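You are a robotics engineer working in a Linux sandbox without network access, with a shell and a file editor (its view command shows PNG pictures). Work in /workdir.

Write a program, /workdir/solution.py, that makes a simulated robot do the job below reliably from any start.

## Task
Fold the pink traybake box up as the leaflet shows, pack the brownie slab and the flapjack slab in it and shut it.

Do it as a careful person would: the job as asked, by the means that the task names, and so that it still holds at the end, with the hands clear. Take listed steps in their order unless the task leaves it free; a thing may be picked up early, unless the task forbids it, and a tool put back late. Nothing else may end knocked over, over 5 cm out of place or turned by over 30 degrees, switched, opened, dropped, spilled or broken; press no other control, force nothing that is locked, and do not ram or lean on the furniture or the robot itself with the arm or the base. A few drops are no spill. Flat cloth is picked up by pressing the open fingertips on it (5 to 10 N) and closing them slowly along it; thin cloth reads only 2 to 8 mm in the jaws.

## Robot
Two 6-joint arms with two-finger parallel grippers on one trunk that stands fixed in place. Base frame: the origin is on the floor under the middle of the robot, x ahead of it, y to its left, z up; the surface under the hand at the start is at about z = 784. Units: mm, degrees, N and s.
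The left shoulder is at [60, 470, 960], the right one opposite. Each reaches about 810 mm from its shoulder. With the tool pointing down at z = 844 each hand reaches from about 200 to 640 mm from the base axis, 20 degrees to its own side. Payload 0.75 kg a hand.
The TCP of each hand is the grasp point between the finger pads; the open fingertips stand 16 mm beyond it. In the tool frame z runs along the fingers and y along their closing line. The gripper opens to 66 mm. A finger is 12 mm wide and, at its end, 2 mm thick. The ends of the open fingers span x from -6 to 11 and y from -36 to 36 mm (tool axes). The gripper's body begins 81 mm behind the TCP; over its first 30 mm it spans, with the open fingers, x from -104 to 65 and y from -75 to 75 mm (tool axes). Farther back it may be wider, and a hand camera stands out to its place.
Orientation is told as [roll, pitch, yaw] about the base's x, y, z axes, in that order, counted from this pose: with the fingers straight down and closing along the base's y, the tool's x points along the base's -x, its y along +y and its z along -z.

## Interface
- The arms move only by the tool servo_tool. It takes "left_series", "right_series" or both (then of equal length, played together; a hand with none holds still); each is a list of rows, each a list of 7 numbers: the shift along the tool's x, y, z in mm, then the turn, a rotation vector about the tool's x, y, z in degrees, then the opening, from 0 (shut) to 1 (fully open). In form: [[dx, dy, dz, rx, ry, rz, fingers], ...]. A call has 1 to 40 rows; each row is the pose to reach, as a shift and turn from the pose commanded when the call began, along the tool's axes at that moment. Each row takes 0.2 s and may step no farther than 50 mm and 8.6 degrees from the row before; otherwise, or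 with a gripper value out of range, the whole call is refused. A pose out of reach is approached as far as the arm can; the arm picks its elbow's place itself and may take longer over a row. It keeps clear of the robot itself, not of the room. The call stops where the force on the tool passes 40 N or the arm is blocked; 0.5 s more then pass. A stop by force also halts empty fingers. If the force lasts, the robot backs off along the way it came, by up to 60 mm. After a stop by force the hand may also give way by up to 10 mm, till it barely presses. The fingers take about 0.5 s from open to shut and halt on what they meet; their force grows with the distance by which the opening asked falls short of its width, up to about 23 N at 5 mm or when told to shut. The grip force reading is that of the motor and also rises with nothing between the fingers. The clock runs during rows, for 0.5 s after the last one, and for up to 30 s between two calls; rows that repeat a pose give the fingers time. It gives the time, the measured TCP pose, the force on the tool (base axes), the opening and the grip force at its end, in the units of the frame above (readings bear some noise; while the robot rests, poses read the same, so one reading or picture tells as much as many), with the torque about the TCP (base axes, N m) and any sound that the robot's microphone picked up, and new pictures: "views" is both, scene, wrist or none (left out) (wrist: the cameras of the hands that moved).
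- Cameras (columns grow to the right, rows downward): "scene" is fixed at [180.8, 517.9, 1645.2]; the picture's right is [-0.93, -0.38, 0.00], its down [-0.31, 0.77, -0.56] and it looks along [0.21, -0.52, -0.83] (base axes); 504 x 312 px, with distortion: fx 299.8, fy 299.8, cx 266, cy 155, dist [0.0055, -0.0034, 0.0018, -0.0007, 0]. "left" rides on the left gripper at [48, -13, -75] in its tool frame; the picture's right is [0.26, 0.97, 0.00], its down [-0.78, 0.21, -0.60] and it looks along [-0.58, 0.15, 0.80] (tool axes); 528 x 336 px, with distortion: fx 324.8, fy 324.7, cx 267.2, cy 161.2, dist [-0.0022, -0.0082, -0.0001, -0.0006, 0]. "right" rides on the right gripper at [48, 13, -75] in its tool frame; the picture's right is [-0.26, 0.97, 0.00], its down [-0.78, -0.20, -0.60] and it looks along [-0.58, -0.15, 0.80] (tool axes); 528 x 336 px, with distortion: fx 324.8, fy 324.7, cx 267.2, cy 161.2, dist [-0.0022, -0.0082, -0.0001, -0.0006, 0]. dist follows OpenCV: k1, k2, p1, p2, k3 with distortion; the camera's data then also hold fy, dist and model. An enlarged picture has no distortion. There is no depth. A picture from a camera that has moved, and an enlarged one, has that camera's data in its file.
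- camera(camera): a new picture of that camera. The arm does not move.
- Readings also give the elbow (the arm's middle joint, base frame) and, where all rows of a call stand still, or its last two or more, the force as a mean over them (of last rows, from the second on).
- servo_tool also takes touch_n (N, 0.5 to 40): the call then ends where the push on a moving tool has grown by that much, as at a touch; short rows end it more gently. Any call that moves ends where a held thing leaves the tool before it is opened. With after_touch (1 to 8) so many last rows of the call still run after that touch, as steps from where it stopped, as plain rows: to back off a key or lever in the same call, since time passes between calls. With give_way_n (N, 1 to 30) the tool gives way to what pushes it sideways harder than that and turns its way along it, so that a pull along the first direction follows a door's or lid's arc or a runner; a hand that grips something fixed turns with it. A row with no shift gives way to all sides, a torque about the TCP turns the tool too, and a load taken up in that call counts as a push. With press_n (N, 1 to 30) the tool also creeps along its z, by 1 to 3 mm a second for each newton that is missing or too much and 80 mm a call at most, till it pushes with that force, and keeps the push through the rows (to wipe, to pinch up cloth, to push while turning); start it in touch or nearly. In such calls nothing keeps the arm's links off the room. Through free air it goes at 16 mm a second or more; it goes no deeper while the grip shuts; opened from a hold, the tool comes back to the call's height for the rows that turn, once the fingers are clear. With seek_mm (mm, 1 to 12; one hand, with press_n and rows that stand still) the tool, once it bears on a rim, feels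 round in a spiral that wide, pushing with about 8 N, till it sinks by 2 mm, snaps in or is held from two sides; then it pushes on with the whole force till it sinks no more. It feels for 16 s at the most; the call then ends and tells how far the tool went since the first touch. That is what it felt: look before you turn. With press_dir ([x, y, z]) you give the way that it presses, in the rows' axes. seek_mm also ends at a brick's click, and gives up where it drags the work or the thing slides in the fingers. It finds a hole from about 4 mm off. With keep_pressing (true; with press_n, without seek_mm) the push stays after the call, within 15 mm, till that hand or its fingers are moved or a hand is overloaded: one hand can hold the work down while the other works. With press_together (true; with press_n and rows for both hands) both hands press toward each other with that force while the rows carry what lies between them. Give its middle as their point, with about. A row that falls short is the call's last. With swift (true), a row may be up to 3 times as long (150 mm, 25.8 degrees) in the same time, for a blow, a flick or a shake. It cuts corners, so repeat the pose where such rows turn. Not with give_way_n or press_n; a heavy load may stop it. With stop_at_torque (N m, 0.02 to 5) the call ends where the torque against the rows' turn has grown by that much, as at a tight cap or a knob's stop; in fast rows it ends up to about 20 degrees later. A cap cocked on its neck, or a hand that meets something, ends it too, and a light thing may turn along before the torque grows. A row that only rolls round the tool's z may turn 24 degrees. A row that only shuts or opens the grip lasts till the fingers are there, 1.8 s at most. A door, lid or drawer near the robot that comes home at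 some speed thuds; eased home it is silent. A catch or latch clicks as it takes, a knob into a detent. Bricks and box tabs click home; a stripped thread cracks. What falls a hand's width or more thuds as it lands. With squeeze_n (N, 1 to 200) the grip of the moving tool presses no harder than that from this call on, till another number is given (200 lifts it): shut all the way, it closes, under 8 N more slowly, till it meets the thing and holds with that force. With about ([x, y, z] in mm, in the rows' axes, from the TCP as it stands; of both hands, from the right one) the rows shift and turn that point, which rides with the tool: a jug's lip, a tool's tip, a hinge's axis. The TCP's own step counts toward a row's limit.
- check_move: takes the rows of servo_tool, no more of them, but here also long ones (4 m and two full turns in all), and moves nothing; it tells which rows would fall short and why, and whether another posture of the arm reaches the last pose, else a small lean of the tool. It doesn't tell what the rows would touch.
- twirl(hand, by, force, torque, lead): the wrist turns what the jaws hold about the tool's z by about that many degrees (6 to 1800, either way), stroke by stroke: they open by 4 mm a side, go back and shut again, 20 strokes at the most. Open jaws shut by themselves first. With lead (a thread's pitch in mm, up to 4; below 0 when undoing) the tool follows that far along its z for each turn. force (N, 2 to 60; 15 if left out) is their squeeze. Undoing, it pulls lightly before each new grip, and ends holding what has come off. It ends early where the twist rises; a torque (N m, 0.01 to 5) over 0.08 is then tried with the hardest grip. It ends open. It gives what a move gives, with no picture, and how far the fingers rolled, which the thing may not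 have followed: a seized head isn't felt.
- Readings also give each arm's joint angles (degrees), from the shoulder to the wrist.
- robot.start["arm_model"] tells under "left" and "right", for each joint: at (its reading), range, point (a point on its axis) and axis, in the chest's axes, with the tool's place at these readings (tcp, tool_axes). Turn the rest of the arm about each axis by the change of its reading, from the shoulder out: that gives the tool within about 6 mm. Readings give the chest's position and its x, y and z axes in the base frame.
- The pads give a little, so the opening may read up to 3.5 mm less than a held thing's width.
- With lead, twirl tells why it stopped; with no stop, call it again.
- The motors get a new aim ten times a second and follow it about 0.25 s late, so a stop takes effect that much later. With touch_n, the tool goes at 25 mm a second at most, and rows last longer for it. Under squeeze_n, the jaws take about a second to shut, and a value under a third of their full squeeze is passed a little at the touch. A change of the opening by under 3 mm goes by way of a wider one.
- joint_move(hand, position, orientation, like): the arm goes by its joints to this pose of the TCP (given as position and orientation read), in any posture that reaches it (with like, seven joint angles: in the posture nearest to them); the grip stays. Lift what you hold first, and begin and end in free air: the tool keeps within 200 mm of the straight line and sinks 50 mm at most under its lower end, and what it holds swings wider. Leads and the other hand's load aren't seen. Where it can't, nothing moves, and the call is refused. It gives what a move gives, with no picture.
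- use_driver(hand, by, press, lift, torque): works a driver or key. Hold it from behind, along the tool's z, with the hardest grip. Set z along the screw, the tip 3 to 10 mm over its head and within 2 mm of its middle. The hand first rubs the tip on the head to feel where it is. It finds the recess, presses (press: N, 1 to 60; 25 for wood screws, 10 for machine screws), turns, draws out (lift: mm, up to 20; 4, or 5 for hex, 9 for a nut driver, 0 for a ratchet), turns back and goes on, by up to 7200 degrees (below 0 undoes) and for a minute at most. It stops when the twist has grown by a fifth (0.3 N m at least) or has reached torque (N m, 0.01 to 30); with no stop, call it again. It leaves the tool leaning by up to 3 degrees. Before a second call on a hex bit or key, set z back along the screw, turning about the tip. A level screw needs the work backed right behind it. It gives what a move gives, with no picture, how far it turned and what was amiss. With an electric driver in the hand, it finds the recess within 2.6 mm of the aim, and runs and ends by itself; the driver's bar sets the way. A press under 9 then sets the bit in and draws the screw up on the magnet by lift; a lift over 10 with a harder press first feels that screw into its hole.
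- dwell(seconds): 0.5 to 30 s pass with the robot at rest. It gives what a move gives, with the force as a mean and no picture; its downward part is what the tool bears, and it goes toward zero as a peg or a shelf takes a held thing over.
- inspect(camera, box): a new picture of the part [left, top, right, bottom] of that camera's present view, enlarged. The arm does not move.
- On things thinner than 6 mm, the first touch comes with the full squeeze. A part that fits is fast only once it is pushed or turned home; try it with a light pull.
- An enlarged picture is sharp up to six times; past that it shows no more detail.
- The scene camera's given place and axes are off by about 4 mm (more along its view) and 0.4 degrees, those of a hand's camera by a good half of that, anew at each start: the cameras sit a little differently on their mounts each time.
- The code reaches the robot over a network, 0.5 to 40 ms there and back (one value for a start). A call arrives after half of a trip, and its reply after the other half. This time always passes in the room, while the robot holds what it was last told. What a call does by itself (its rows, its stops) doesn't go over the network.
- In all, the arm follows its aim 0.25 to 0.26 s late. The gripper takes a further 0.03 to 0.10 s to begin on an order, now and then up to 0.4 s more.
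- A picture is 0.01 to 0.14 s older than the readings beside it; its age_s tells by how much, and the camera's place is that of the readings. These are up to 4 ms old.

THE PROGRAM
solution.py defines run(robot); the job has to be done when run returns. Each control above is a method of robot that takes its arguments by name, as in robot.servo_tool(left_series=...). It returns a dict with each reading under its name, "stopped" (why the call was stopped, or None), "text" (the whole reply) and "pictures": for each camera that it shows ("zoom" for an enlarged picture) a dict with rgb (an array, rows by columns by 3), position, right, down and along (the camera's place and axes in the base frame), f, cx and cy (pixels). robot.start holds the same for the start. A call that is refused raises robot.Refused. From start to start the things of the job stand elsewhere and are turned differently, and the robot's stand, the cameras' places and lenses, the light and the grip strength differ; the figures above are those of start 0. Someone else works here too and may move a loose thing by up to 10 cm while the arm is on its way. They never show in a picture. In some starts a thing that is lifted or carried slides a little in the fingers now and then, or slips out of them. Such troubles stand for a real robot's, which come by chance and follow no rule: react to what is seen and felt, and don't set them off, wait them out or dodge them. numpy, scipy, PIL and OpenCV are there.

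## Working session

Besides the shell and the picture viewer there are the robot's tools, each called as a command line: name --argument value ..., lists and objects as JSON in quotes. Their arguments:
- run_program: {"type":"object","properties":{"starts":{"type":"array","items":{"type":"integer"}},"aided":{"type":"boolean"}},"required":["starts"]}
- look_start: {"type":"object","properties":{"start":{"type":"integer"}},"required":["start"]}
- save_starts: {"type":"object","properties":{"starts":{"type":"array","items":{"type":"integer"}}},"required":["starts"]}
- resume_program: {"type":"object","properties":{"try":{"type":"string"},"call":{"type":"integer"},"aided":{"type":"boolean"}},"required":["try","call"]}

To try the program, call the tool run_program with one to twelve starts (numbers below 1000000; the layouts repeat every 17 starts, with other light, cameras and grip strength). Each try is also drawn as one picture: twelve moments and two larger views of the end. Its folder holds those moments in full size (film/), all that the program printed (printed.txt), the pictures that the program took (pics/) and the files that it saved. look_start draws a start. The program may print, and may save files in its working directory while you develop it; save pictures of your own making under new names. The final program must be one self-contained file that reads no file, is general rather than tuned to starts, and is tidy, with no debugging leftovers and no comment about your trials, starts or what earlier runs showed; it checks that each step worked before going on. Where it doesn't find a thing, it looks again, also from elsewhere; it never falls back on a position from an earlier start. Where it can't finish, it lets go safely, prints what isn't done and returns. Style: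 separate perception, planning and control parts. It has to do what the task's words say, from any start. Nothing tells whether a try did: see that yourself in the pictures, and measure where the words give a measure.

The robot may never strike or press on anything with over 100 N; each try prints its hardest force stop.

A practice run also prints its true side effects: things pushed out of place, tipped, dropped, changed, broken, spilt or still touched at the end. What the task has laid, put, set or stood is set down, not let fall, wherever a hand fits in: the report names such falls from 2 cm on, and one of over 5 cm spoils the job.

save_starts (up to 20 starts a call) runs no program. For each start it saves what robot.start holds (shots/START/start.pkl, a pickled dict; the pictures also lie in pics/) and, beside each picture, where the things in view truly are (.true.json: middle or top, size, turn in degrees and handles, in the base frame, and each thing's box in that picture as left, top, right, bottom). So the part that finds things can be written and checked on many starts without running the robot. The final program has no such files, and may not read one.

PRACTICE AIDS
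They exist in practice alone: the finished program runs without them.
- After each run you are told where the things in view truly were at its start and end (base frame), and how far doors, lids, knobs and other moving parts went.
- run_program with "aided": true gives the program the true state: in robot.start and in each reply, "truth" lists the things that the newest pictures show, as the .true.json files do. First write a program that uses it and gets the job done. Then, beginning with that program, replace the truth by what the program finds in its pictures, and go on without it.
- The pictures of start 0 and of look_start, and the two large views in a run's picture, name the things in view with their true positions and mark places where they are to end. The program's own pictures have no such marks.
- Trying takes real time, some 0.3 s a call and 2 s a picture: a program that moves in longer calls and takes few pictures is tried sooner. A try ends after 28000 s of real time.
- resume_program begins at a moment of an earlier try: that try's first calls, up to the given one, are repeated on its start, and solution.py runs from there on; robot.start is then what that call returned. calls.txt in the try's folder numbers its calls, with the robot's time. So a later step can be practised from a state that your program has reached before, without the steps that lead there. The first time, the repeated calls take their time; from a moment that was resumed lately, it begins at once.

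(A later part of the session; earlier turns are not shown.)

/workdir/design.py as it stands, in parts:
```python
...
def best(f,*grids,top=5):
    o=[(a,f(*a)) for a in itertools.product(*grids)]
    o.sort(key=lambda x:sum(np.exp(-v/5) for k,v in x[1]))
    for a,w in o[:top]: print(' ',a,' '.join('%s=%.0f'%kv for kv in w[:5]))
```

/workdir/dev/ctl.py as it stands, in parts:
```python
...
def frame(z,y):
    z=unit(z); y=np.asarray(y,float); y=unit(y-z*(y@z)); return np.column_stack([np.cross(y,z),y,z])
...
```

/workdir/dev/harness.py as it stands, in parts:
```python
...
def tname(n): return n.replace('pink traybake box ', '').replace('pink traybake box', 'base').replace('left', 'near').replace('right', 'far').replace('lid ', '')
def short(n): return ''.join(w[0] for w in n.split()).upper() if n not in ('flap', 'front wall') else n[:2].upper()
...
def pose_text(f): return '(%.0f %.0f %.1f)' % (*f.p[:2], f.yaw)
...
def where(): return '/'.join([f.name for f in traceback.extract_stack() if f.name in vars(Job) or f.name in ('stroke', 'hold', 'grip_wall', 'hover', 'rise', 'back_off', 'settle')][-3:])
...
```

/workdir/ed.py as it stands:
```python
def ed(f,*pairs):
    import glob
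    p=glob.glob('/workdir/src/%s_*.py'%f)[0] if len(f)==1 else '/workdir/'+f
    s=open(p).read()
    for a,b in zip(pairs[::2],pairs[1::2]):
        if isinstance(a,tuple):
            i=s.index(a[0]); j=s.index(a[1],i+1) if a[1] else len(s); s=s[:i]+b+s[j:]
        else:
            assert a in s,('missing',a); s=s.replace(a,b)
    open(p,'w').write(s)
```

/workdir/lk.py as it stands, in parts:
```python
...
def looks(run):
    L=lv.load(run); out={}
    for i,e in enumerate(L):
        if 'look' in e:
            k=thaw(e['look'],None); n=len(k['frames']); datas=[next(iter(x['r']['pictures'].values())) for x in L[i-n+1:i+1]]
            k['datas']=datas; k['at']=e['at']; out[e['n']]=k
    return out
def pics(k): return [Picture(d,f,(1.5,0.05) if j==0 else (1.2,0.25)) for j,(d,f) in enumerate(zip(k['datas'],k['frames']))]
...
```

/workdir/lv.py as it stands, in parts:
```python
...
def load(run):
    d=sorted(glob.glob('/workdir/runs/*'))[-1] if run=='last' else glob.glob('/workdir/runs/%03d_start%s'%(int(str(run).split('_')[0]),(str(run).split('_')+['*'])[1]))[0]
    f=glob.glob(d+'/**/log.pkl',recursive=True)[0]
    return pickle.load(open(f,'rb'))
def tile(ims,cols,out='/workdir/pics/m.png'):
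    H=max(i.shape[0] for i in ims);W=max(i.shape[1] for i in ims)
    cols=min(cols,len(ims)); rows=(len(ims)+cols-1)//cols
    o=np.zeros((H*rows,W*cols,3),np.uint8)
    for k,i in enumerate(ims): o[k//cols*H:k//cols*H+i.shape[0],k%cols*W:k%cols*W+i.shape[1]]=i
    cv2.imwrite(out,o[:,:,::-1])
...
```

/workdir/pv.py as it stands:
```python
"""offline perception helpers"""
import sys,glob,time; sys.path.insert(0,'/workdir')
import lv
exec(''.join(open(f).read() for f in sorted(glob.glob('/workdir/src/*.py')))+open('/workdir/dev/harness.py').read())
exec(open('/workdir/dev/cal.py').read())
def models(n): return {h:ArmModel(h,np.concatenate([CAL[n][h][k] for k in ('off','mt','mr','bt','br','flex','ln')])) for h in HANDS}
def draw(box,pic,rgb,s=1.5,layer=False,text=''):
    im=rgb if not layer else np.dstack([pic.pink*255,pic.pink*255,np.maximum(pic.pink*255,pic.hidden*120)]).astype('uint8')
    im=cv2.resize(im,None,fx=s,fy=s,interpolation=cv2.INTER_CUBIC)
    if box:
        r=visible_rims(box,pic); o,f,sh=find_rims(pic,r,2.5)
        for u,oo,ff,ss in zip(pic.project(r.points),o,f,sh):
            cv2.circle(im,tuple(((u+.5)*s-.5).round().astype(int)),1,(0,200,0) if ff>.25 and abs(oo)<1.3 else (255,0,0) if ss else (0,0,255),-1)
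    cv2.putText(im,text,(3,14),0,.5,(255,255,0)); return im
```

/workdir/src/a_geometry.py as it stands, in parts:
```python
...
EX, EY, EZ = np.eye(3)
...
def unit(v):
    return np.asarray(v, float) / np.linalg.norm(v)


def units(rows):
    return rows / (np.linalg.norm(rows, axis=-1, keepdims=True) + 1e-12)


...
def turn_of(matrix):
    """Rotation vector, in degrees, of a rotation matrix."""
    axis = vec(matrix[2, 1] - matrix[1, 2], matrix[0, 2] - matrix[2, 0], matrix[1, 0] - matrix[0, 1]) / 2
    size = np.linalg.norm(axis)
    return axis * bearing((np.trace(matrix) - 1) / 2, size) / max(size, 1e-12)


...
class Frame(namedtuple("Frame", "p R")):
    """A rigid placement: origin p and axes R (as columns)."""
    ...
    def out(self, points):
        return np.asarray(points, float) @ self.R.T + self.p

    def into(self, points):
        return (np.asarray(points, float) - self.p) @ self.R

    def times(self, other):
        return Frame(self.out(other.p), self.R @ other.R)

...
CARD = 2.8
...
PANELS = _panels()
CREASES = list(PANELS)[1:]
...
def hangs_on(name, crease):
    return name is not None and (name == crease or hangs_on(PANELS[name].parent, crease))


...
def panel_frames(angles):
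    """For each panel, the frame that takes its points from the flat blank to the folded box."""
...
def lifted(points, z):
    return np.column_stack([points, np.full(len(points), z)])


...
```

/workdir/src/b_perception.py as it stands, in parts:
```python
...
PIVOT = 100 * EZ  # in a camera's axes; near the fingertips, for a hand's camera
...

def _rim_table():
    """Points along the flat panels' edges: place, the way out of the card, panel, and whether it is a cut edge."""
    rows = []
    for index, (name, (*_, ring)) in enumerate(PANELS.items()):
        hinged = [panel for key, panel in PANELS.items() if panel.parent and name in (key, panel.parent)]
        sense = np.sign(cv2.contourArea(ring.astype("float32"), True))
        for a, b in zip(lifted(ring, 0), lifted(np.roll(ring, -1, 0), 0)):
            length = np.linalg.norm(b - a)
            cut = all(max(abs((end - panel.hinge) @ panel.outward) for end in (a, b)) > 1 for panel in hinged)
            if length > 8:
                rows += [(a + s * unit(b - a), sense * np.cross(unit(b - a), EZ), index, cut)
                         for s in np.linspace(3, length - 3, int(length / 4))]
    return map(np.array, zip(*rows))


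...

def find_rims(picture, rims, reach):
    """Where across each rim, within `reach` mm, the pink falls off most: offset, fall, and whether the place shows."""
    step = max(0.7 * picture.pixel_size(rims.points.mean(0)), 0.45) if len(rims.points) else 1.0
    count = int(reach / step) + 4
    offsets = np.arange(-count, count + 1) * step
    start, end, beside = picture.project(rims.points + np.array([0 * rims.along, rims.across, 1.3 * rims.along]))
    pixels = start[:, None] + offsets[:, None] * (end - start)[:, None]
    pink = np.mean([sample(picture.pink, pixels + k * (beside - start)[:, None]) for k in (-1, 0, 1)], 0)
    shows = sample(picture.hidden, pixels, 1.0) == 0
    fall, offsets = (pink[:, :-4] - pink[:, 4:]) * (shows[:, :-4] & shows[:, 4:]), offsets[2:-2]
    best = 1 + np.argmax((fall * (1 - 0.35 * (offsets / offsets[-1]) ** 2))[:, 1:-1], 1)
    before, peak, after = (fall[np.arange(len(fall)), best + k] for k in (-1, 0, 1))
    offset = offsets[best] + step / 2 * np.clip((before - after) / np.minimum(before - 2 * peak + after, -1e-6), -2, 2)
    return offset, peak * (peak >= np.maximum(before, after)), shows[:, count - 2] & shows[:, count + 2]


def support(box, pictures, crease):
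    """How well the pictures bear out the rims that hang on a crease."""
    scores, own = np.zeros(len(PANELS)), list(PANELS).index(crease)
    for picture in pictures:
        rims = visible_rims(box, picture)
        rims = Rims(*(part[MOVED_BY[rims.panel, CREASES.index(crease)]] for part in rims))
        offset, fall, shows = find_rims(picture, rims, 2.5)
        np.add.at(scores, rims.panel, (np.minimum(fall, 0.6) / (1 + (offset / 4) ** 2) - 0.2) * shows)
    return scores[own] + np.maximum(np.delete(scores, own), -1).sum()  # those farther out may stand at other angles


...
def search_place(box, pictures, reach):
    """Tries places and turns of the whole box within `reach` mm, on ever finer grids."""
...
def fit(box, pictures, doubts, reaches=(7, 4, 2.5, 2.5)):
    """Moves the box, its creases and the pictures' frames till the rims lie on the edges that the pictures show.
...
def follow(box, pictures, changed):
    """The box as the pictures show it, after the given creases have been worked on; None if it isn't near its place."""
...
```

View /workdir/pics/m.png

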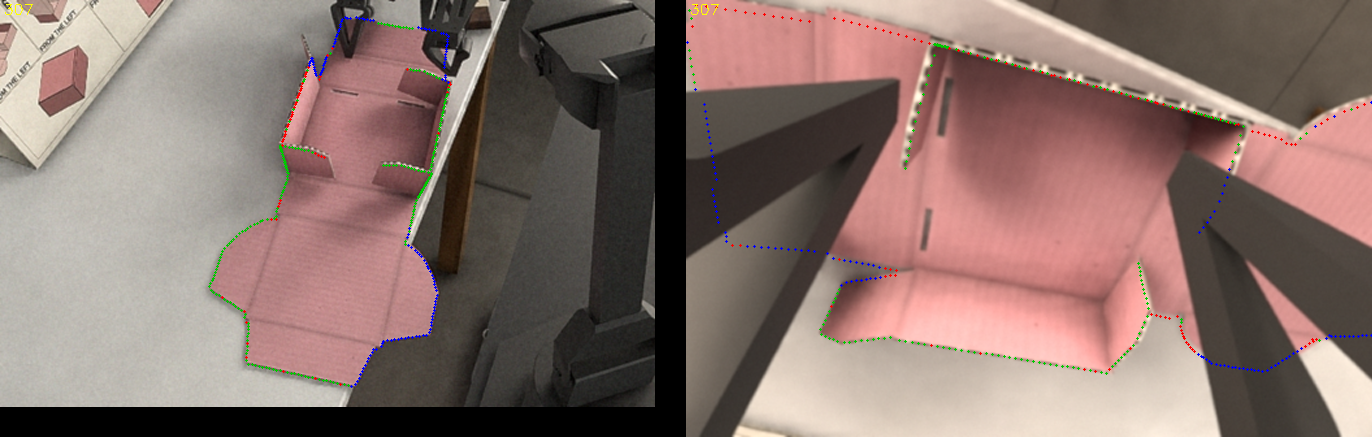

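```bash
cd /workdir && python3 - <<'E'
from lk import *
L={e['n']:e for e in lv.load('45_33')}
for n in (306,307):
    print([(short(tname(t['name'])),t['centre'][2],t.get('tilt')) for t in L[n]['r']['truth'] if 'box' in t['name']])
k=looks('45_33')[307]; P=pics(k); r=follow(k['box'],P,k['changed'])
print(pose_text(k['box'].frame),pose_text(r.box.frame),pose_text(k['true'].frame))
for p,f in zip(P,k['frames']): print(p.frame.out(PIVOT)-f.out(PIVOT),turn_of(p.frame.R@f.R.T))
P=pics(k); r=fit(k['true'],P,np.r_[6,6,3,[3]*14]); print(pose_text(r.box.frame),r.matched.sum())
for p,f in zip(P,k['frames']): print(p.frame.out(PIVOT)-f.out(PIVOT),turn_of(p.frame.R@f.R.T))
P=pics(k); print(pose_text(search_place(k['box'],P,15).frame))
E
```

```text
Traceback (most recent call last):
  File "<stdin>", line 4, in <module>
KeyError: 'centre'
```

```bash
cd /workdir && python3 - <<'E'
from lk import *
L={e['n']:e for e in lv.load('45_33')}
for n in (306,):
    print([(short(tname(t['name'])),t['centre'][2]) for t in L[n]['r']['truth'] if 'box' in t['name'] and 'centre' in t])
k=looks('45_33')[307]; P=pics(k); r=follow(k['box'],P,k['changed'])
print(pose_text(k['box'].frame),pose_text(r.box.frame),pose_text(k['true'].frame))
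for p,f in zip(P,k['frames']): print(p.frame.out(PIVOT)-f.out(PIVOT),turn_of(p.frame.R@f.R.T))
P=pics(k); r=fit(k['true'],P,np.r_[6,6,3,[3]*14]); print(pose_text(r.box.frame),r.matched.sum())
for p,f in zip(P,k['frames']): print(p.frame.out(PIVOT)-f.out(PIVOT),turn_of(p.frame.R@f.R.T))
P=pics(k); print(pose_text(search_place(k['box'],P,15).frame))
E
```

```text
[('B', 785.0), ('WT', 785.0), ('FFE', 812.0), ('IW', 790.0), ('FR', 785.0), ('NFE', 820.0), ('NS', 814.0), ('FS', 814.0), ('NBE', 820.0), ('FBE', 819.0), ('BW', 785.0), ('NW', 785.0), ('L', 785.0)]
(400 181 7.9) (404 181 7.9) (399 181 7.6)
[2.1 0.6 0. ] [ 0. -0.  0.]
[-1.4 -0.3  1.3] [-0.4 -0.3  0.1]
(404 180 7.8) 441
[2.1 1.  0.5] [ 0. -0.  0.]
[-1.5 -0.6  1.4] [-0.3 -0.3 -0.1]
(400 181 7.9)
```

```bash
cd /workdir && python3 - <<'E'
from lk import *
for run,ns in (('45_33',(183,275,287,307,326,343)),('45_27',(262,294,300,313))):
  K=looks(run)
  for n in ns:
    k=K[n]; o=''
    for j,p in enumerate(pics(k)):
        f=p.frame; p.doubt=(10,3) if j else (10,.05); r=fit(k['true'],[p],np.full(17,1e-3),(9,7,4,2.5,2.5))
        c=k['true'].frame.p; o+=' | %d/%d %s %s at box %s'%(r.matched.sum(),r.shown.sum(),p.frame.out(PIVOT)-f.out(PIVOT),turn_of(p.frame.R@f.R.T),p.frame.out(f.into(c))-c) if j else '%s'%(p.frame.out(f.into(c))-c)
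    print(n,o)
E
```

```text
183 [ 2.6 -3.3 -7.5] | 56/59 [-2.   0.1  0.9] [ 0.3 -0.2  0.2] at box [-1.9  0.9  1.4]
275 [ 1.5 -2.2 -5.2] | 215/270 [-1.8  2.4 -0.9] [-0.3 -0.3 -0.4] at box [-1.4  0.8 -0.1]
287 [ 1.4 -2.3 -5.2] | 207/242 [-1.9  1.8 -1.2] [-0.1 -0.3 -0.4] at box [-1.4  0.8 -0.5]
307 [ 0.8 -1.6 -4. ] | 158/293 [-9.3  1.5 -1.3] [-0.4 -1.6 -0.9] at box [-4.5 -0.8  0.6]
326 [ 0.7 -2.2 -5.1] | 150/292 [-9.2  1.6 -0.6] [-0.7 -1.6 -0.1] at box [-4.6 -0.5  1.2]
343 [ 1.9 -3.1 -6.7] | 262/296 [-1.7  1.4 -1. ] [-0.1 -0.3 -0.3] at box [-0.7  0.7 -0.5]
262 [-1.1 -0.4  0.6] | 272/313 [-1.1  0.9 -0.7] [-0.2 -0.3 -0. ] at box [-0.1  0.3  0.1]
294 [ 0.4  0.6 -1.6] | 217/261 [-1.7  0.1 -2.5] [ 0.1 -0.7  0. ] at box [ 0.2  0.4 -1.5]
300 [-0.7  0.1  0.2] | 215/247 [-1.6  0.6 -2.7] [ 0.1 -0.8  0.1] at box [ 0.5  0.9 -1.6] | 134/139 [ 0.2  0.6 -0.5] [-0.2 -0.2 -0.2] at box [ 1.   0.1 -0.8]
313 [-2.2 -1.6  2.8] | 248/278 [-1.3  0.4 -2.3] [ 0.1 -0.6  0. ] at box [ 0.5  0.7 -1.3]
```

```bash
cd /workdir && python3 - <<'E'
from lk import *
K=looks('45_33'); k=K[307]; best=None
for dx,dy in product((-10,-5,0,5,10),(-5,0,5)):
    p=pics(k)[1]; f=p.frame; p.frame=Frame(f.p+(dx,dy,0),f.R); p.doubt=(10,3); r=fit(k['true'],[p],np.r_[np.full(3,1e-3),[2]*14],(4,2.5,2.5))
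    if not best or r.matched.sum()>best[0].matched.sum(): best=r,p
r,p=best;c=k['true'].frame.p
print(r.matched.sum(),r.shown.sum(),p.frame.out(PIVOT)-f.out(PIVOT),turn_of(p.frame.R@f.R.T),p.frame.out(f.into(c))-c,{short(a):round(b) for a,b in r.box.angles.items()})
L={e['n']:e for e in lv.load('45_33')}
for n in (303,304,305,341): print(L[n]['r'].get('left_joint angles'),L[n].get('arms'))
q=pics(k)[1]
lv.tile([draw(k['true'],q,k['datas'][1]['rgb'],1.5),draw(r.box,p,k['datas'][1]['rgb'],1.5,True)],2)
E
```

```text
179 289.0 [-8.4  0.9 -0.5] [-0.3 -1.1 -0.4] [-5.2 -0.4  0.9] {'FR': 0, 'WT': 1, 'IW': 10, 'BW': -1, 'L': 1, 'FL': 0, 'NS': 75, 'NW': -1, 'NFE': 85, 'NBE': 87, 'FS': 82, 'FW': 1, 'FFE': -28, 'FBE': 84}
[48.6, 30.7, 0.0, 93.8, -2.7, 45.3, 21.9] {'left': {'p': array([-24.5, -71. ,  18.8]), 'e': array([ 2.4,  3.6, -0.5]), 'F': array([0.6, 1.4, 0. ]), 'w': 55.9}}
[48.9, 23.9, 0.0, 89.7, -2.7, 55.8, 22.0] {'left': {'p': array([-26.5, -73.8,  91.3]), 'e': array([ 0.4,  0.8, -0.4]), 'F': array([0., 0., 0.]), 'w': 55.9}}
[52.1, 15.1, 0.0, 91.1, 0.9, 76.2, 58.7] {'left': {'p': array([-100.5,  -32. ,  148.6]), 'e': array([-0.5, -0.8, -1.4]), 'F': array([0., 0., 0.]), 'w': 66.0}}
[49.8, 10.3, 0.0, 98.0, 0.9, 74.6, 56.3] {'left': {'p': array([-100.6,    0.8,  149. ]), 'e': array([-0.6,  0.8, -1. ]), 'F': array([0., 0., 0.]), 'w': 66.0}}
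```

View /workdir/pics/m.png

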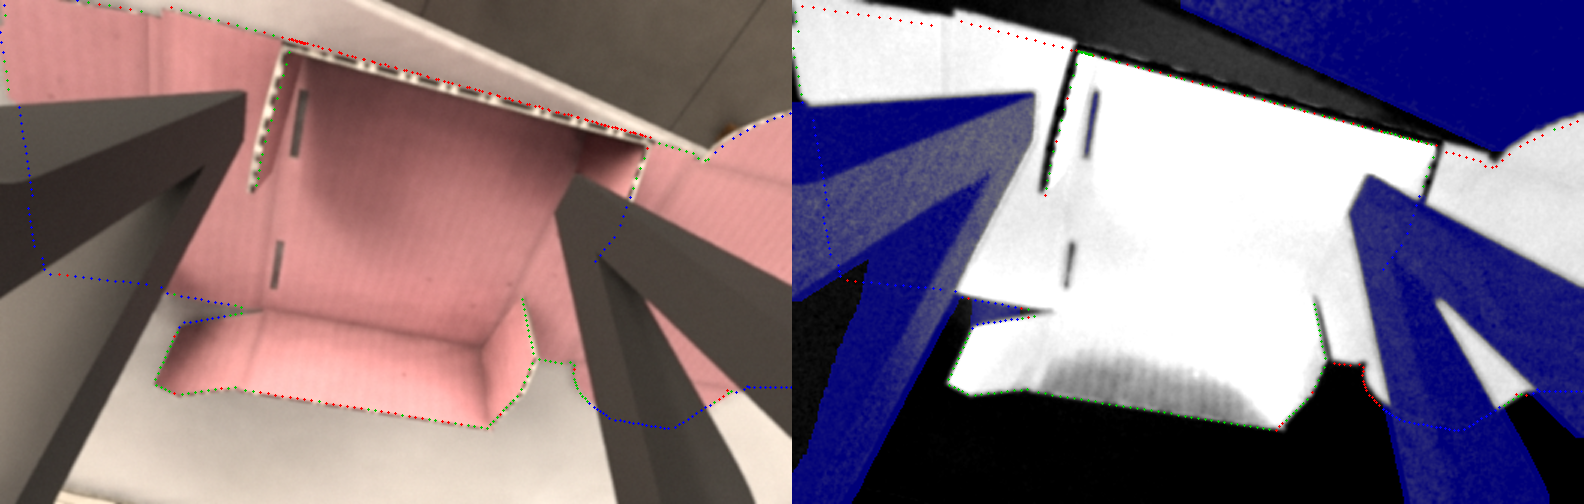

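```bash
cd /workdir && python3 - <<'E'
from ed import ed
ed('b',('def _rim_table','def find_rims'),'''def crease_along(name, a, b):
    """The crease that an edge of a panel lies along, or None for a cut edge."""
    for crease in CREASES:
        parent, hinge, outward, _ = PANELS[crease]
        if name in (crease, parent) and np.abs((np.array([a, b]) - hinge) @ outward).max() < 1:
            return crease
    return None


def edges(outline):
    """Each edge of a polygon with the way out of it."""
    sense = np.sign(cv2.contourArea(outline.astype("float32"), True))
    corners = lifted(outline, 0)
    return [(a, b, sense * np.cross(unit(b - a), EZ)) for a, b in zip(corners, np.roll(corners, -1, 0))]


def _rim_table():
    """Points along the flat panels' edges: place, the way out of the card, panel, and whether it is a cut edge."""
    rows = []
    for index, (name, panel) in enumerate(PANELS.items()):
        for a, b, out in edges(panel.outline):
            length, crease = np.linalg.norm(b - a), crease_along(name, a, b)
            if length > 8 and crease in (None, name):
                rows += [(a + s * unit(b - a), out, index, not crease) for s in np.linspace(3, length - 3, int(length / 4))]
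    return map(np.array, zip(*rows))


def _faces(name):
    """The planes that bound a flat panel: normals, distances, and which are pink, as cut edges aren't."""
    outline = PANELS[name].outline
    rows = [(out, out @ a, bool(crease_along(name, a, b))) for a, b, out in edges(outline[ConvexHull(outline).vertices])]
    return [np.array(part) for part in zip((EZ, CARD, True), (-EZ, 0, True), *rows)]


RIM, RIM_OUT, RIM_PANEL, RIM_CUT = _rim_table()
FACES = [_faces(name) for name in PANELS]
MOVED_BY = np.array([[hangs_on(name, crease) for crease in CREASES] for name in PANELS])
Rims = namedtuple("Rims", "points across along panel")


def cast(frames, eye, points):
    """For rays from the eye through points: at what part of that way they meet a panel, and whether it is pink there."""
    met, pink = np.full(points.shape[:-1], np.inf), np.zeros(points.shape[:-1], bool)
    for frame, (normals, distances, colours) in zip(frames, FACES):
        rates = (points - eye) @ (frame.R @ normals.T) + 1e-9
        crossings = (distances - normals @ frame.into(eye)) / rates
        entries = np.where(rates < 0, crossings, -np.inf)
        entry = entries.max(-1)
        first = (entry > 0) & (entry < np.minimum(met, np.where(rates > 0, crossings, np.inf).min(-1)))
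        met[first], pink[first] = entry[first], colours[entries[first].argmax(-1)]
    return met, pink


def visible_rims(box, picture, among=slice(None)):
    """The rim points at which a picture should show the pink end, with the ways across and along the rim."""
    frames = [box.frame.times(frame) for frame in panel_frames(box.angles).values()]
    eye, panel = picture.frame.p, RIM_PANEL[among]
    origins, axes = (np.array(part)[panel] for part in zip(*frames))
    normal, outward = axes[:, :, 2], np.einsum("nij,nj->ni", axes, RIM_OUT[among])
    middle = np.einsum("nij,nj->ni", axes, RIM[among] + CARD / 2 * EZ) + origins
    sight, distance = units(eye - middle), np.linalg.norm(eye - middle, axis=1)
    side, along = np.sign(np.sum(sight * normal, 1, keepdims=True)), np.cross(normal, outward)
    across = side * units(np.cross(along, sight))
    points = middle + CARD / 2 * np.where(RIM_CUT[among, None], side * normal, across)
    blur = np.maximum(1.1 * distance / picture.focal[0], 1.2)[:, None] * across
    met, pink = cast(frames, eye, np.array([points - blur, points, points + blur]))
    keep = pink[0] & ~pink[2] & ((1 - met[1]) * distance < 4)
    return Rims(points[keep], across[keep], along[keep], panel[keep])


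''','''        rims = visible_rims(box, picture)
        rims = Rims(*(part[MOVED_BY[rims.panel, CREASES.index(crease)]] for part in rims))
''','''        rims = visible_rims(box, picture, MOVED_BY[RIM_PANEL, CREASES.index(crease)])
''')
E
export OMP_NUM_THREADS=1; python3 ev.py 45_33 45_17 45_19 45_27 45_21 45_29; WRONG=1 python3 ev.py  45_33 45_19 45_27
```

```text
45_33 n64 rms[0.6 0.9 0.2] q0.65/0.86 t50: 388 FR90+4 IW97-87; 701 L95-4 FL85-9
45_17 n33 rms[0.7 0.7 0.2] q0.60/0.88 t20: 340 P[ 0.  -2.6 -0. ] IW98-100
45_19 n33 rms[0.5 0.5 0.1] q0.75/0.86 t25: 351 IW98-64
45_27 n37 rms[0.8 0.9 0.1] q0.69/0.83 t32: 377 IW97-49
45_21 n35 rms[0.8 0.6 0.1] q0.73/0.92 t20: 362 IW97-101
45_29 n39 rms[0.7 0.5 0.2] q0.76/0.86 t19: 382 IW99-101
45_33 n64 rms[0.6 0.9 0.2] q0.66/0.86 t48: 388 FR90+4 IW97-87; 563 NW8-4; 660 FS90-7 FBE86-11; 701 FL85-146 NW92+12
45_19 n33 rms[0.5 0.5 0.1] q0.75/0.86 t19: 273 NFE85-82; 351 IW98-64
45_27 n37 rms[0.8 0.9 0.1] q0.68/0.82 t23: 377 IW97-49
```

```bash
cd /workdir && wc -l src/*.py && cat src/a_geometry.py
```

```text
  326 src/a_geometry.py
  389 src/b_perception.py
  359 src/c_planning.py
  232 src/d_control.py
  546 src/e_job.py
 1852 total
"""Fold the pink traybake box, pack the brownie and the flapjack in it and shut it.

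The file has four parts: geometry (box, hand and arm models), perception (finding
things and calibrating the arms from pictures), planning (hand paths in the box's
frame) and control (running the paths, and the job with its checks).

Box frame: origin on the table under the middle of the base, Y toward the lid,
X toward the far side wall, Z up. Units are mm, degrees, N and s.
"""
import re
from collections import namedtuple
from itertools import product

import cv2
import numpy as np
from scipy import ndimage
from scipy.optimize import least_squares
from scipy.spatial import ConvexHull

# =============================================================================
# Geometry
# =============================================================================

TABLE_Z = 784.0
TABLE_FRICTION = 0.58
HANDS = ("left", "right")
OTHER = {"left": "right", "right": "left"}
EX, EY, EZ = np.eye(3)


def vec(*values):
    return np.array(values, float)


def unit(v):
    return np.asarray(v, float) / np.linalg.norm(v)


def units(rows):
    return rows / (np.linalg.norm(rows, axis=-1, keepdims=True) + 1e-12)


def sin(degrees):
    return np.sin(np.radians(degrees))


def cos(degrees):
    return np.cos(np.radians(degrees))


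def bearing(x, y):
    return np.degrees(np.arctan2(y, x))


def wrap(degrees, period=360.0):
    return (degrees + period / 2) % period - period / 2


def turn(rotation_vector):
    """Rotation matrix of a rotation vector in degrees."""
    return cv2.Rodrigues(np.radians(np.asarray(rotation_vector, float)))[0]


def turn_of(matrix):
    """Rotation vector, in degrees, of a rotation matrix."""
    axis = vec(matrix[2, 1] - matrix[1, 2], matrix[0, 2] - matrix[2, 0], matrix[1, 0] - matrix[0, 1]) / 2
    size = np.linalg.norm(axis)
    return axis * bearing((np.trace(matrix) - 1) / 2, size) / max(size, 1e-12)


def about_y(degrees):
    c, s = cos(degrees), sin(degrees)
    return np.array([[c, 0, s], [0, 1, 0], [-s, 0, c]])


def about_z(degrees):
    c, s = cos(degrees), sin(degrees)
    return np.array([[c, -s, 0], [s, c, 0], [0, 0, 1]])


class Frame(namedtuple("Frame", "p R")):
    """A rigid placement: origin p and axes R (as columns)."""

    @staticmethod
    def on_table(x, y, yaw):
        return Frame(vec(x, y, TABLE_Z), about_z(yaw))

    @property
    def yaw(self):
        return bearing(self.R[0, 0], self.R[1, 0])

    def out(self, points):
        return np.asarray(points, float) @ self.R.T + self.p

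    def into(self, points):
        return (np.asarray(points, float) - self.p) @ self.R

    def times(self, other):
        return Frame(self.out(other.p), self.R @ other.R)

    def inverse(self):
        return Frame(-self.p @ self.R, self.R.T)


# ---- the box ----------------------------------------------------------------

CARD = 2.8
SIDES = {"near": -1, "far": 1}
Panel = namedtuple("Panel", "parent hinge outward outline")


def _panels():
    """The blank's panels as they lie flat, each after the panel that it hangs on."""
    def across(*half):
        return np.array(list(half) + [(-x, y) for x, y in half[::-1]], float)

    def strip(parent, y, *half):
        return Panel(parent, vec(0, y, CARD / 2), np.sign(y) * EY, across(*half))

    panels = {
        "base": Panel(None, None, None, across((81.5, -76.5), (81.5, 76.5))),
        "front wall": strip("base", -76.5, (83.1, -76.5), (83.1, -135.6)),
        "wall top": strip("front wall", -135.6, (78.7, -135.6), (78.7, -142.5)),
        "inner wall": strip("wall top", -142.5, (78.7, -142.5), (75.6, -198.1), (62, -198.1), (60, -201.1),
                            (29, -201.1), (27, -198.1)),
        "back wall": strip("base", 76.5, (81.4, 76.5), (81.4, 135.6)),
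        "lid": strip("back wall", 135.6, (77.7, 135.6), (77.7, 278.7)),
        "flap": strip("lid", 278.7, (72.2, 278.7), (60.5, 328.3)),
    }
    ear = np.array([(84.5, 73.2), (138.8, 73.2), (138.8, 112.3), (129, 132.3), (84.5, 132.3)])
    wall = np.array([(81.5, -73.4), (140.7, -73.4), (140.7, 73.4), (81.5, 73.4)])
    wing = np.array([(77.7, 141.9), (91.5, 146.7), (104.7, 157.6), (117.3, 174.7), (128.3, 197.8),
                     (128.3, 251), (77.7, 270.7)])
    for side, sx in SIDES.items():
        panels[f"{side} side"] = Panel("base", vec(81.5 * sx, 0, CARD / 2), sx * EX, wall * (sx, 1))
        panels[f"{side} wing"] = Panel("lid", vec(77 * sx, 0, CARD / 2), sx * EX, wing * (sx, 1))
        for end, sy in (("front", -1), ("back", 1)):
            panels[f"{side} {end} ear"] = Panel(f"{side} side", vec(0, 73.2 * sy, CARD / 2), sy * EY, ear * (sx, sy))
    return panels


PANELS = _panels()
CREASES = list(PANELS)[1:]
FRONT = ("front wall", "wall top", "inner wall")
BACK = ("back wall", "lid", "flap")
Box = namedtuple("Box", "frame angles")


def hangs_on(name, crease):
    return name is not None and (name == crease or hangs_on(PANELS[name].parent, crease))


def slope(name, angles):
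    """By how much a panel is turned by its own crease and the parallel ones that it hangs on."""
    return sum(angle for crease, angle in angles.items() if hangs_on(name, crease))


def panel_frames(angles):
    """For each panel, the frame that takes its points from the flat blank to the folded box."""
    frames = {"base": Frame(np.zeros(3), np.eye(3))}
    for name, panel in PANELS.items():
        if panel.parent:
            R = turn(np.cross(panel.outward, EZ) * angles.get(name, 0.0))
            frames[name] = frames[panel.parent].times(Frame(panel.hinge - R @ panel.hinge, R))
    return frames


def lifted(points, z):
    return np.column_stack([points, np.full(len(points), z)])


def rim_points(outline, step):
    """Points about `step` apart round a polygon."""
    return np.vstack([np.linspace(a, b, int(np.linalg.norm(b - a) / step) + 1, endpoint=False)
                      for a, b in zip(outline, np.roll(outline, -1, 0))])


def box_corners(angles):
    return np.vstack([frame.out(lifted(PANELS[name].outline, 0)) for name, frame in panel_frames(angles).items()])


def rest_angle(held_at):
    """Where a crease springs back to after it has been held at an angle for some seconds."""
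    return 0.64 * max(0.0, held_at - 12)


SLABS = ("brownie", "flapjack")
SLAB = vec(46, 110, 18)  # a slab's frame lies on the table, with Y along its length
SLAB_CORNERS = np.array([(1, 1, 0), (-1, 1, 0), (-1, -1, 0), (1, -1, 0)]) * SLAB / 2
BAND = 50.0  # length of the paper band round its middle

# ---- the hand ---------------------------------------------------------------

OPEN = 66.0
TIP = vec(2.5, 0, 16)  # the point midway between the fingertips, in the tool frame
DOWN = np.diag([-1.0, 1.0, -1.0])


class Solid:
    """A convex body."""

    def __init__(self, points):
        self.points = np.array(points, float)
        self.planes = np.unique(ConvexHull(self.points).equations.round(6), axis=0)

    @staticmethod
    def of_slices(*slices):
        """From rectangles (z, x from, x to, y from, y to)."""
        return Solid([(x, y, z) for z, x0, x1, y0, y1 in slices for x in (x0, x1) for y in (y0, y1)])

    def distance(self, points):
        """A lower bound of each point's distance; negative inside."""
        return (points @ self.planes[:, :3].T + self.planes[:, 3]).max(-1)


# In tool axes, from TIP; the finger is the one on the +y side, with the jaws shut.
FINGER = Solid.of_slices((0, -5.2, 5.2, 0, 2.3), (-58, -23, 26, 5, 27), (-72, -27, 28, 6, 30), (-90, -19, 19, 6, 30))
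PALM = (
    Solid.of_slices((-86, -19, 23, -76, 76), (-112, -19, 23, -76, 76)),  # rail
    Solid.of_slices((-100, -30, 32, -22, 22), (-225, -30, 30, -28, 28)),  # motor and wrist
    Solid.of_slices((-115, -108, -30, -23, 23), (-155, -108, -30, -23, 23)),  # bracket
    Solid.of_slices((-88, 30, 66, -28, 28), (-116, 30, 66, -28, 28)),  # camera
)


def finger_distance(points, gap, side):
    """Distance from one finger (side +1 or -1) of points given in the hand's frame."""
    return FINGER.distance(points * (1, side, 1) - gap / 2 * EY)


def hand_distance(points, gap):
    return np.min([finger_distance(points, gap, side) for side in (1, -1)] + [s.distance(points) for s in PALM], 0)


def hand_corners(gap):
    """The corners of each of the hand's solids."""
    return [(FINGER.points + gap / 2 * EY) * (1, side, 1) for side in (1, -1)] + [s.points for s in PALM]


# ---- the arms ---------------------------------------------------------------

SHOULDER = {"left": vec(60, 470, 960), "right": vec(60, -470, 960)}
MIRROR = {"left": -1, "right": 1}
UPPER_ARM, FOREARM, WRIST_TO_TCP = vec(59.55, 0, 300), 300.0, 199.7
JOINT_RANGE = np.array([[-175, 175], [-104, 70], [24, 178], [-172, 172], [-103, 124], [-172, 172.0]])
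STAND_FRONT, STAND_TOP = 182.0, 833.0
Chain = namedtuple("Chain", "points axes tool")


def chain(hand, q):
    """A point on each joint's axis, the axes, and the tool's frame."""
    s, shoulder = MIRROR[hand], SHOULDER[hand]
    R0 = about_z(s * q[0])
    R1 = R0 @ about_y(q[1])
    R2 = R1 @ about_y(q[2])
    R3 = R2 @ about_z(s * q[3])
    R = R3 @ about_y(q[4]) @ about_z(s * q[5])
    elbow = shoulder + R1 @ UPPER_ARM
    wrist = elbow + FOREARM * R2[:, 2]
    return Chain(np.array([shoulder, shoulder, elbow, wrist, wrist, wrist]),
                 np.array([s * EZ, R0[:, 1], R0[:, 1], s * R2[:, 2], R3[:, 1], s * R[:, 2]]),
                 Frame(wrist + WRIST_TO_TCP * R[:, 2], R))


def joints_for(hand, tool):
    """Joint angles, elbow up and wrist bent down, for a tool frame; the arm is straight where it is too far."""
    s = MIRROR[hand]
    w = tool.p - WRIST_TO_TCP * tool.R[:, 2] - SHOULDER[hand]
    upper, crank = np.linalg.norm(UPPER_ARM), bearing(UPPER_ARM[2], UPPER_ARM[0])
    bend = np.degrees(np.arccos(np.clip((w @ w - upper ** 2 - FOREARM ** 2) / (2 * upper * FOREARM), -1, 1)))
    swing = bearing(w[0], w[1])
    lift = bearing(w[2], np.hypot(w[0], w[1])) - bearing(upper + FOREARM * cos(bend), FOREARM * sin(bend))
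    M = (about_z(swing) @ about_y(lift + bend)).T @ tool.R
    return vec(s * swing, lift - crank, bend + crank, s * bearing(M[0, 2], M[1, 2]),
               bearing(M[2, 2], np.hypot(M[0, 2], M[1, 2])), s * bearing(-M[2, 0], M[2, 1]))


def gravity_levers(links):
    """Gravity's torque on each joint per unit of weight out along the upper arm, forearm, tool z and tool x."""
    points, axes, tool = links
    arms = np.array([(points[2] - points[1]) / FOREARM, (points[3] - points[2]) / FOREARM, tool.R[:, 2], tool.R[:, 0]])
    levers = np.outer(axes[:, 1], arms[:, 0]) - np.outer(axes[:, 0], arms[:, 1])
    levers[2:, 0] = levers[3:, 1] = 0
    return levers


class ArmModel:
    """Tells from the joint readings where the fingertips and the hand's camera truly are."""

    # Unknowns: joint offsets, camera shift and tilt, stand shift and tilt, flex under weight, link lengths.
    OFFSET, CAMERA_SHIFT, CAMERA_TILT = slice(0, 6), slice(6, 9), slice(9, 12)
    STAND_SHIFT, STAND_TILT, FLEX, LENGTH = slice(12, 15), slice(15, 17), slice(17, 21), slice(21, 23)
    USUAL = np.r_[np.zeros(17), 0, 0.3, 0, 0, -1.5, -0.7]
    SPREAD = np.r_[[1.5] * 3, [3] * 3, [2.3] * 3, [0.25] * 3, 4, 4, 2, 0.7, 0.7, 0.7, 0.7, 0.4, 0.4, 2, 2]

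    def __init__(self, hand, errors=USUAL):
        self.hand, self.errors = hand, np.array(errors)
        s = MIRROR[hand]
        right, along = unit([-0.2559 * s, 0.9667, 0]), unit([-0.5767, -0.15266 * s, 0.8025])
        mount = Frame(vec(47.7, 12.65 * s, -74.8), np.column_stack([right, np.cross(along, right), along]))
        self.mount = Frame(errors[self.CAMERA_SHIFT] - TIP, turn(errors[self.CAMERA_TILT])).times(mount)
        tilt = turn([*errors[self.STAND_TILT], 0])
        self.stand = Frame(SHOULDER[hand] - tilt @ SHOULDER[hand] + errors[self.STAND_SHIFT], tilt)

    def tips(self, q):
        levers = gravity_levers(chain(self.hand, q))
        load = np.r_[levers[1:3] @ (1, 0.5, 0.15, 0), levers[3:5, 2]]
        points, _, tool = chain(self.hand, q + self.errors[self.OFFSET] + np.r_[0, self.errors[self.FLEX] * load, 0])
        longer = self.errors[self.LENGTH] @ (points[2:4] - points[1:3]) / FOREARM
        return self.stand.times(Frame(tool.out(TIP) + longer, tool.R))

    def camera(self, q):
        return self.tips(q).times(self.mount)

    def readings_for(self, tips):
        """The joint readings at which the fingertips are truly at this frame."""
        aim = Frame(tips.p - tips.R @ TIP - 15 * unit(tips.p - SHOULDER[self.hand]), tips.R)
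        for _ in range(4):
            got = self.tips(joints_for(self.hand, aim))
            aim = Frame(aim.p + tips.p - got.p, tips.R @ got.R.T @ aim.R)
        return joints_for(self.hand, aim)


def reachable(model, tips):
    q = model.readings_for(tips)
    return bool(np.all(q > JOINT_RANGE[:, 0]) and np.all(q < JOINT_RANGE[:, 1]))
```

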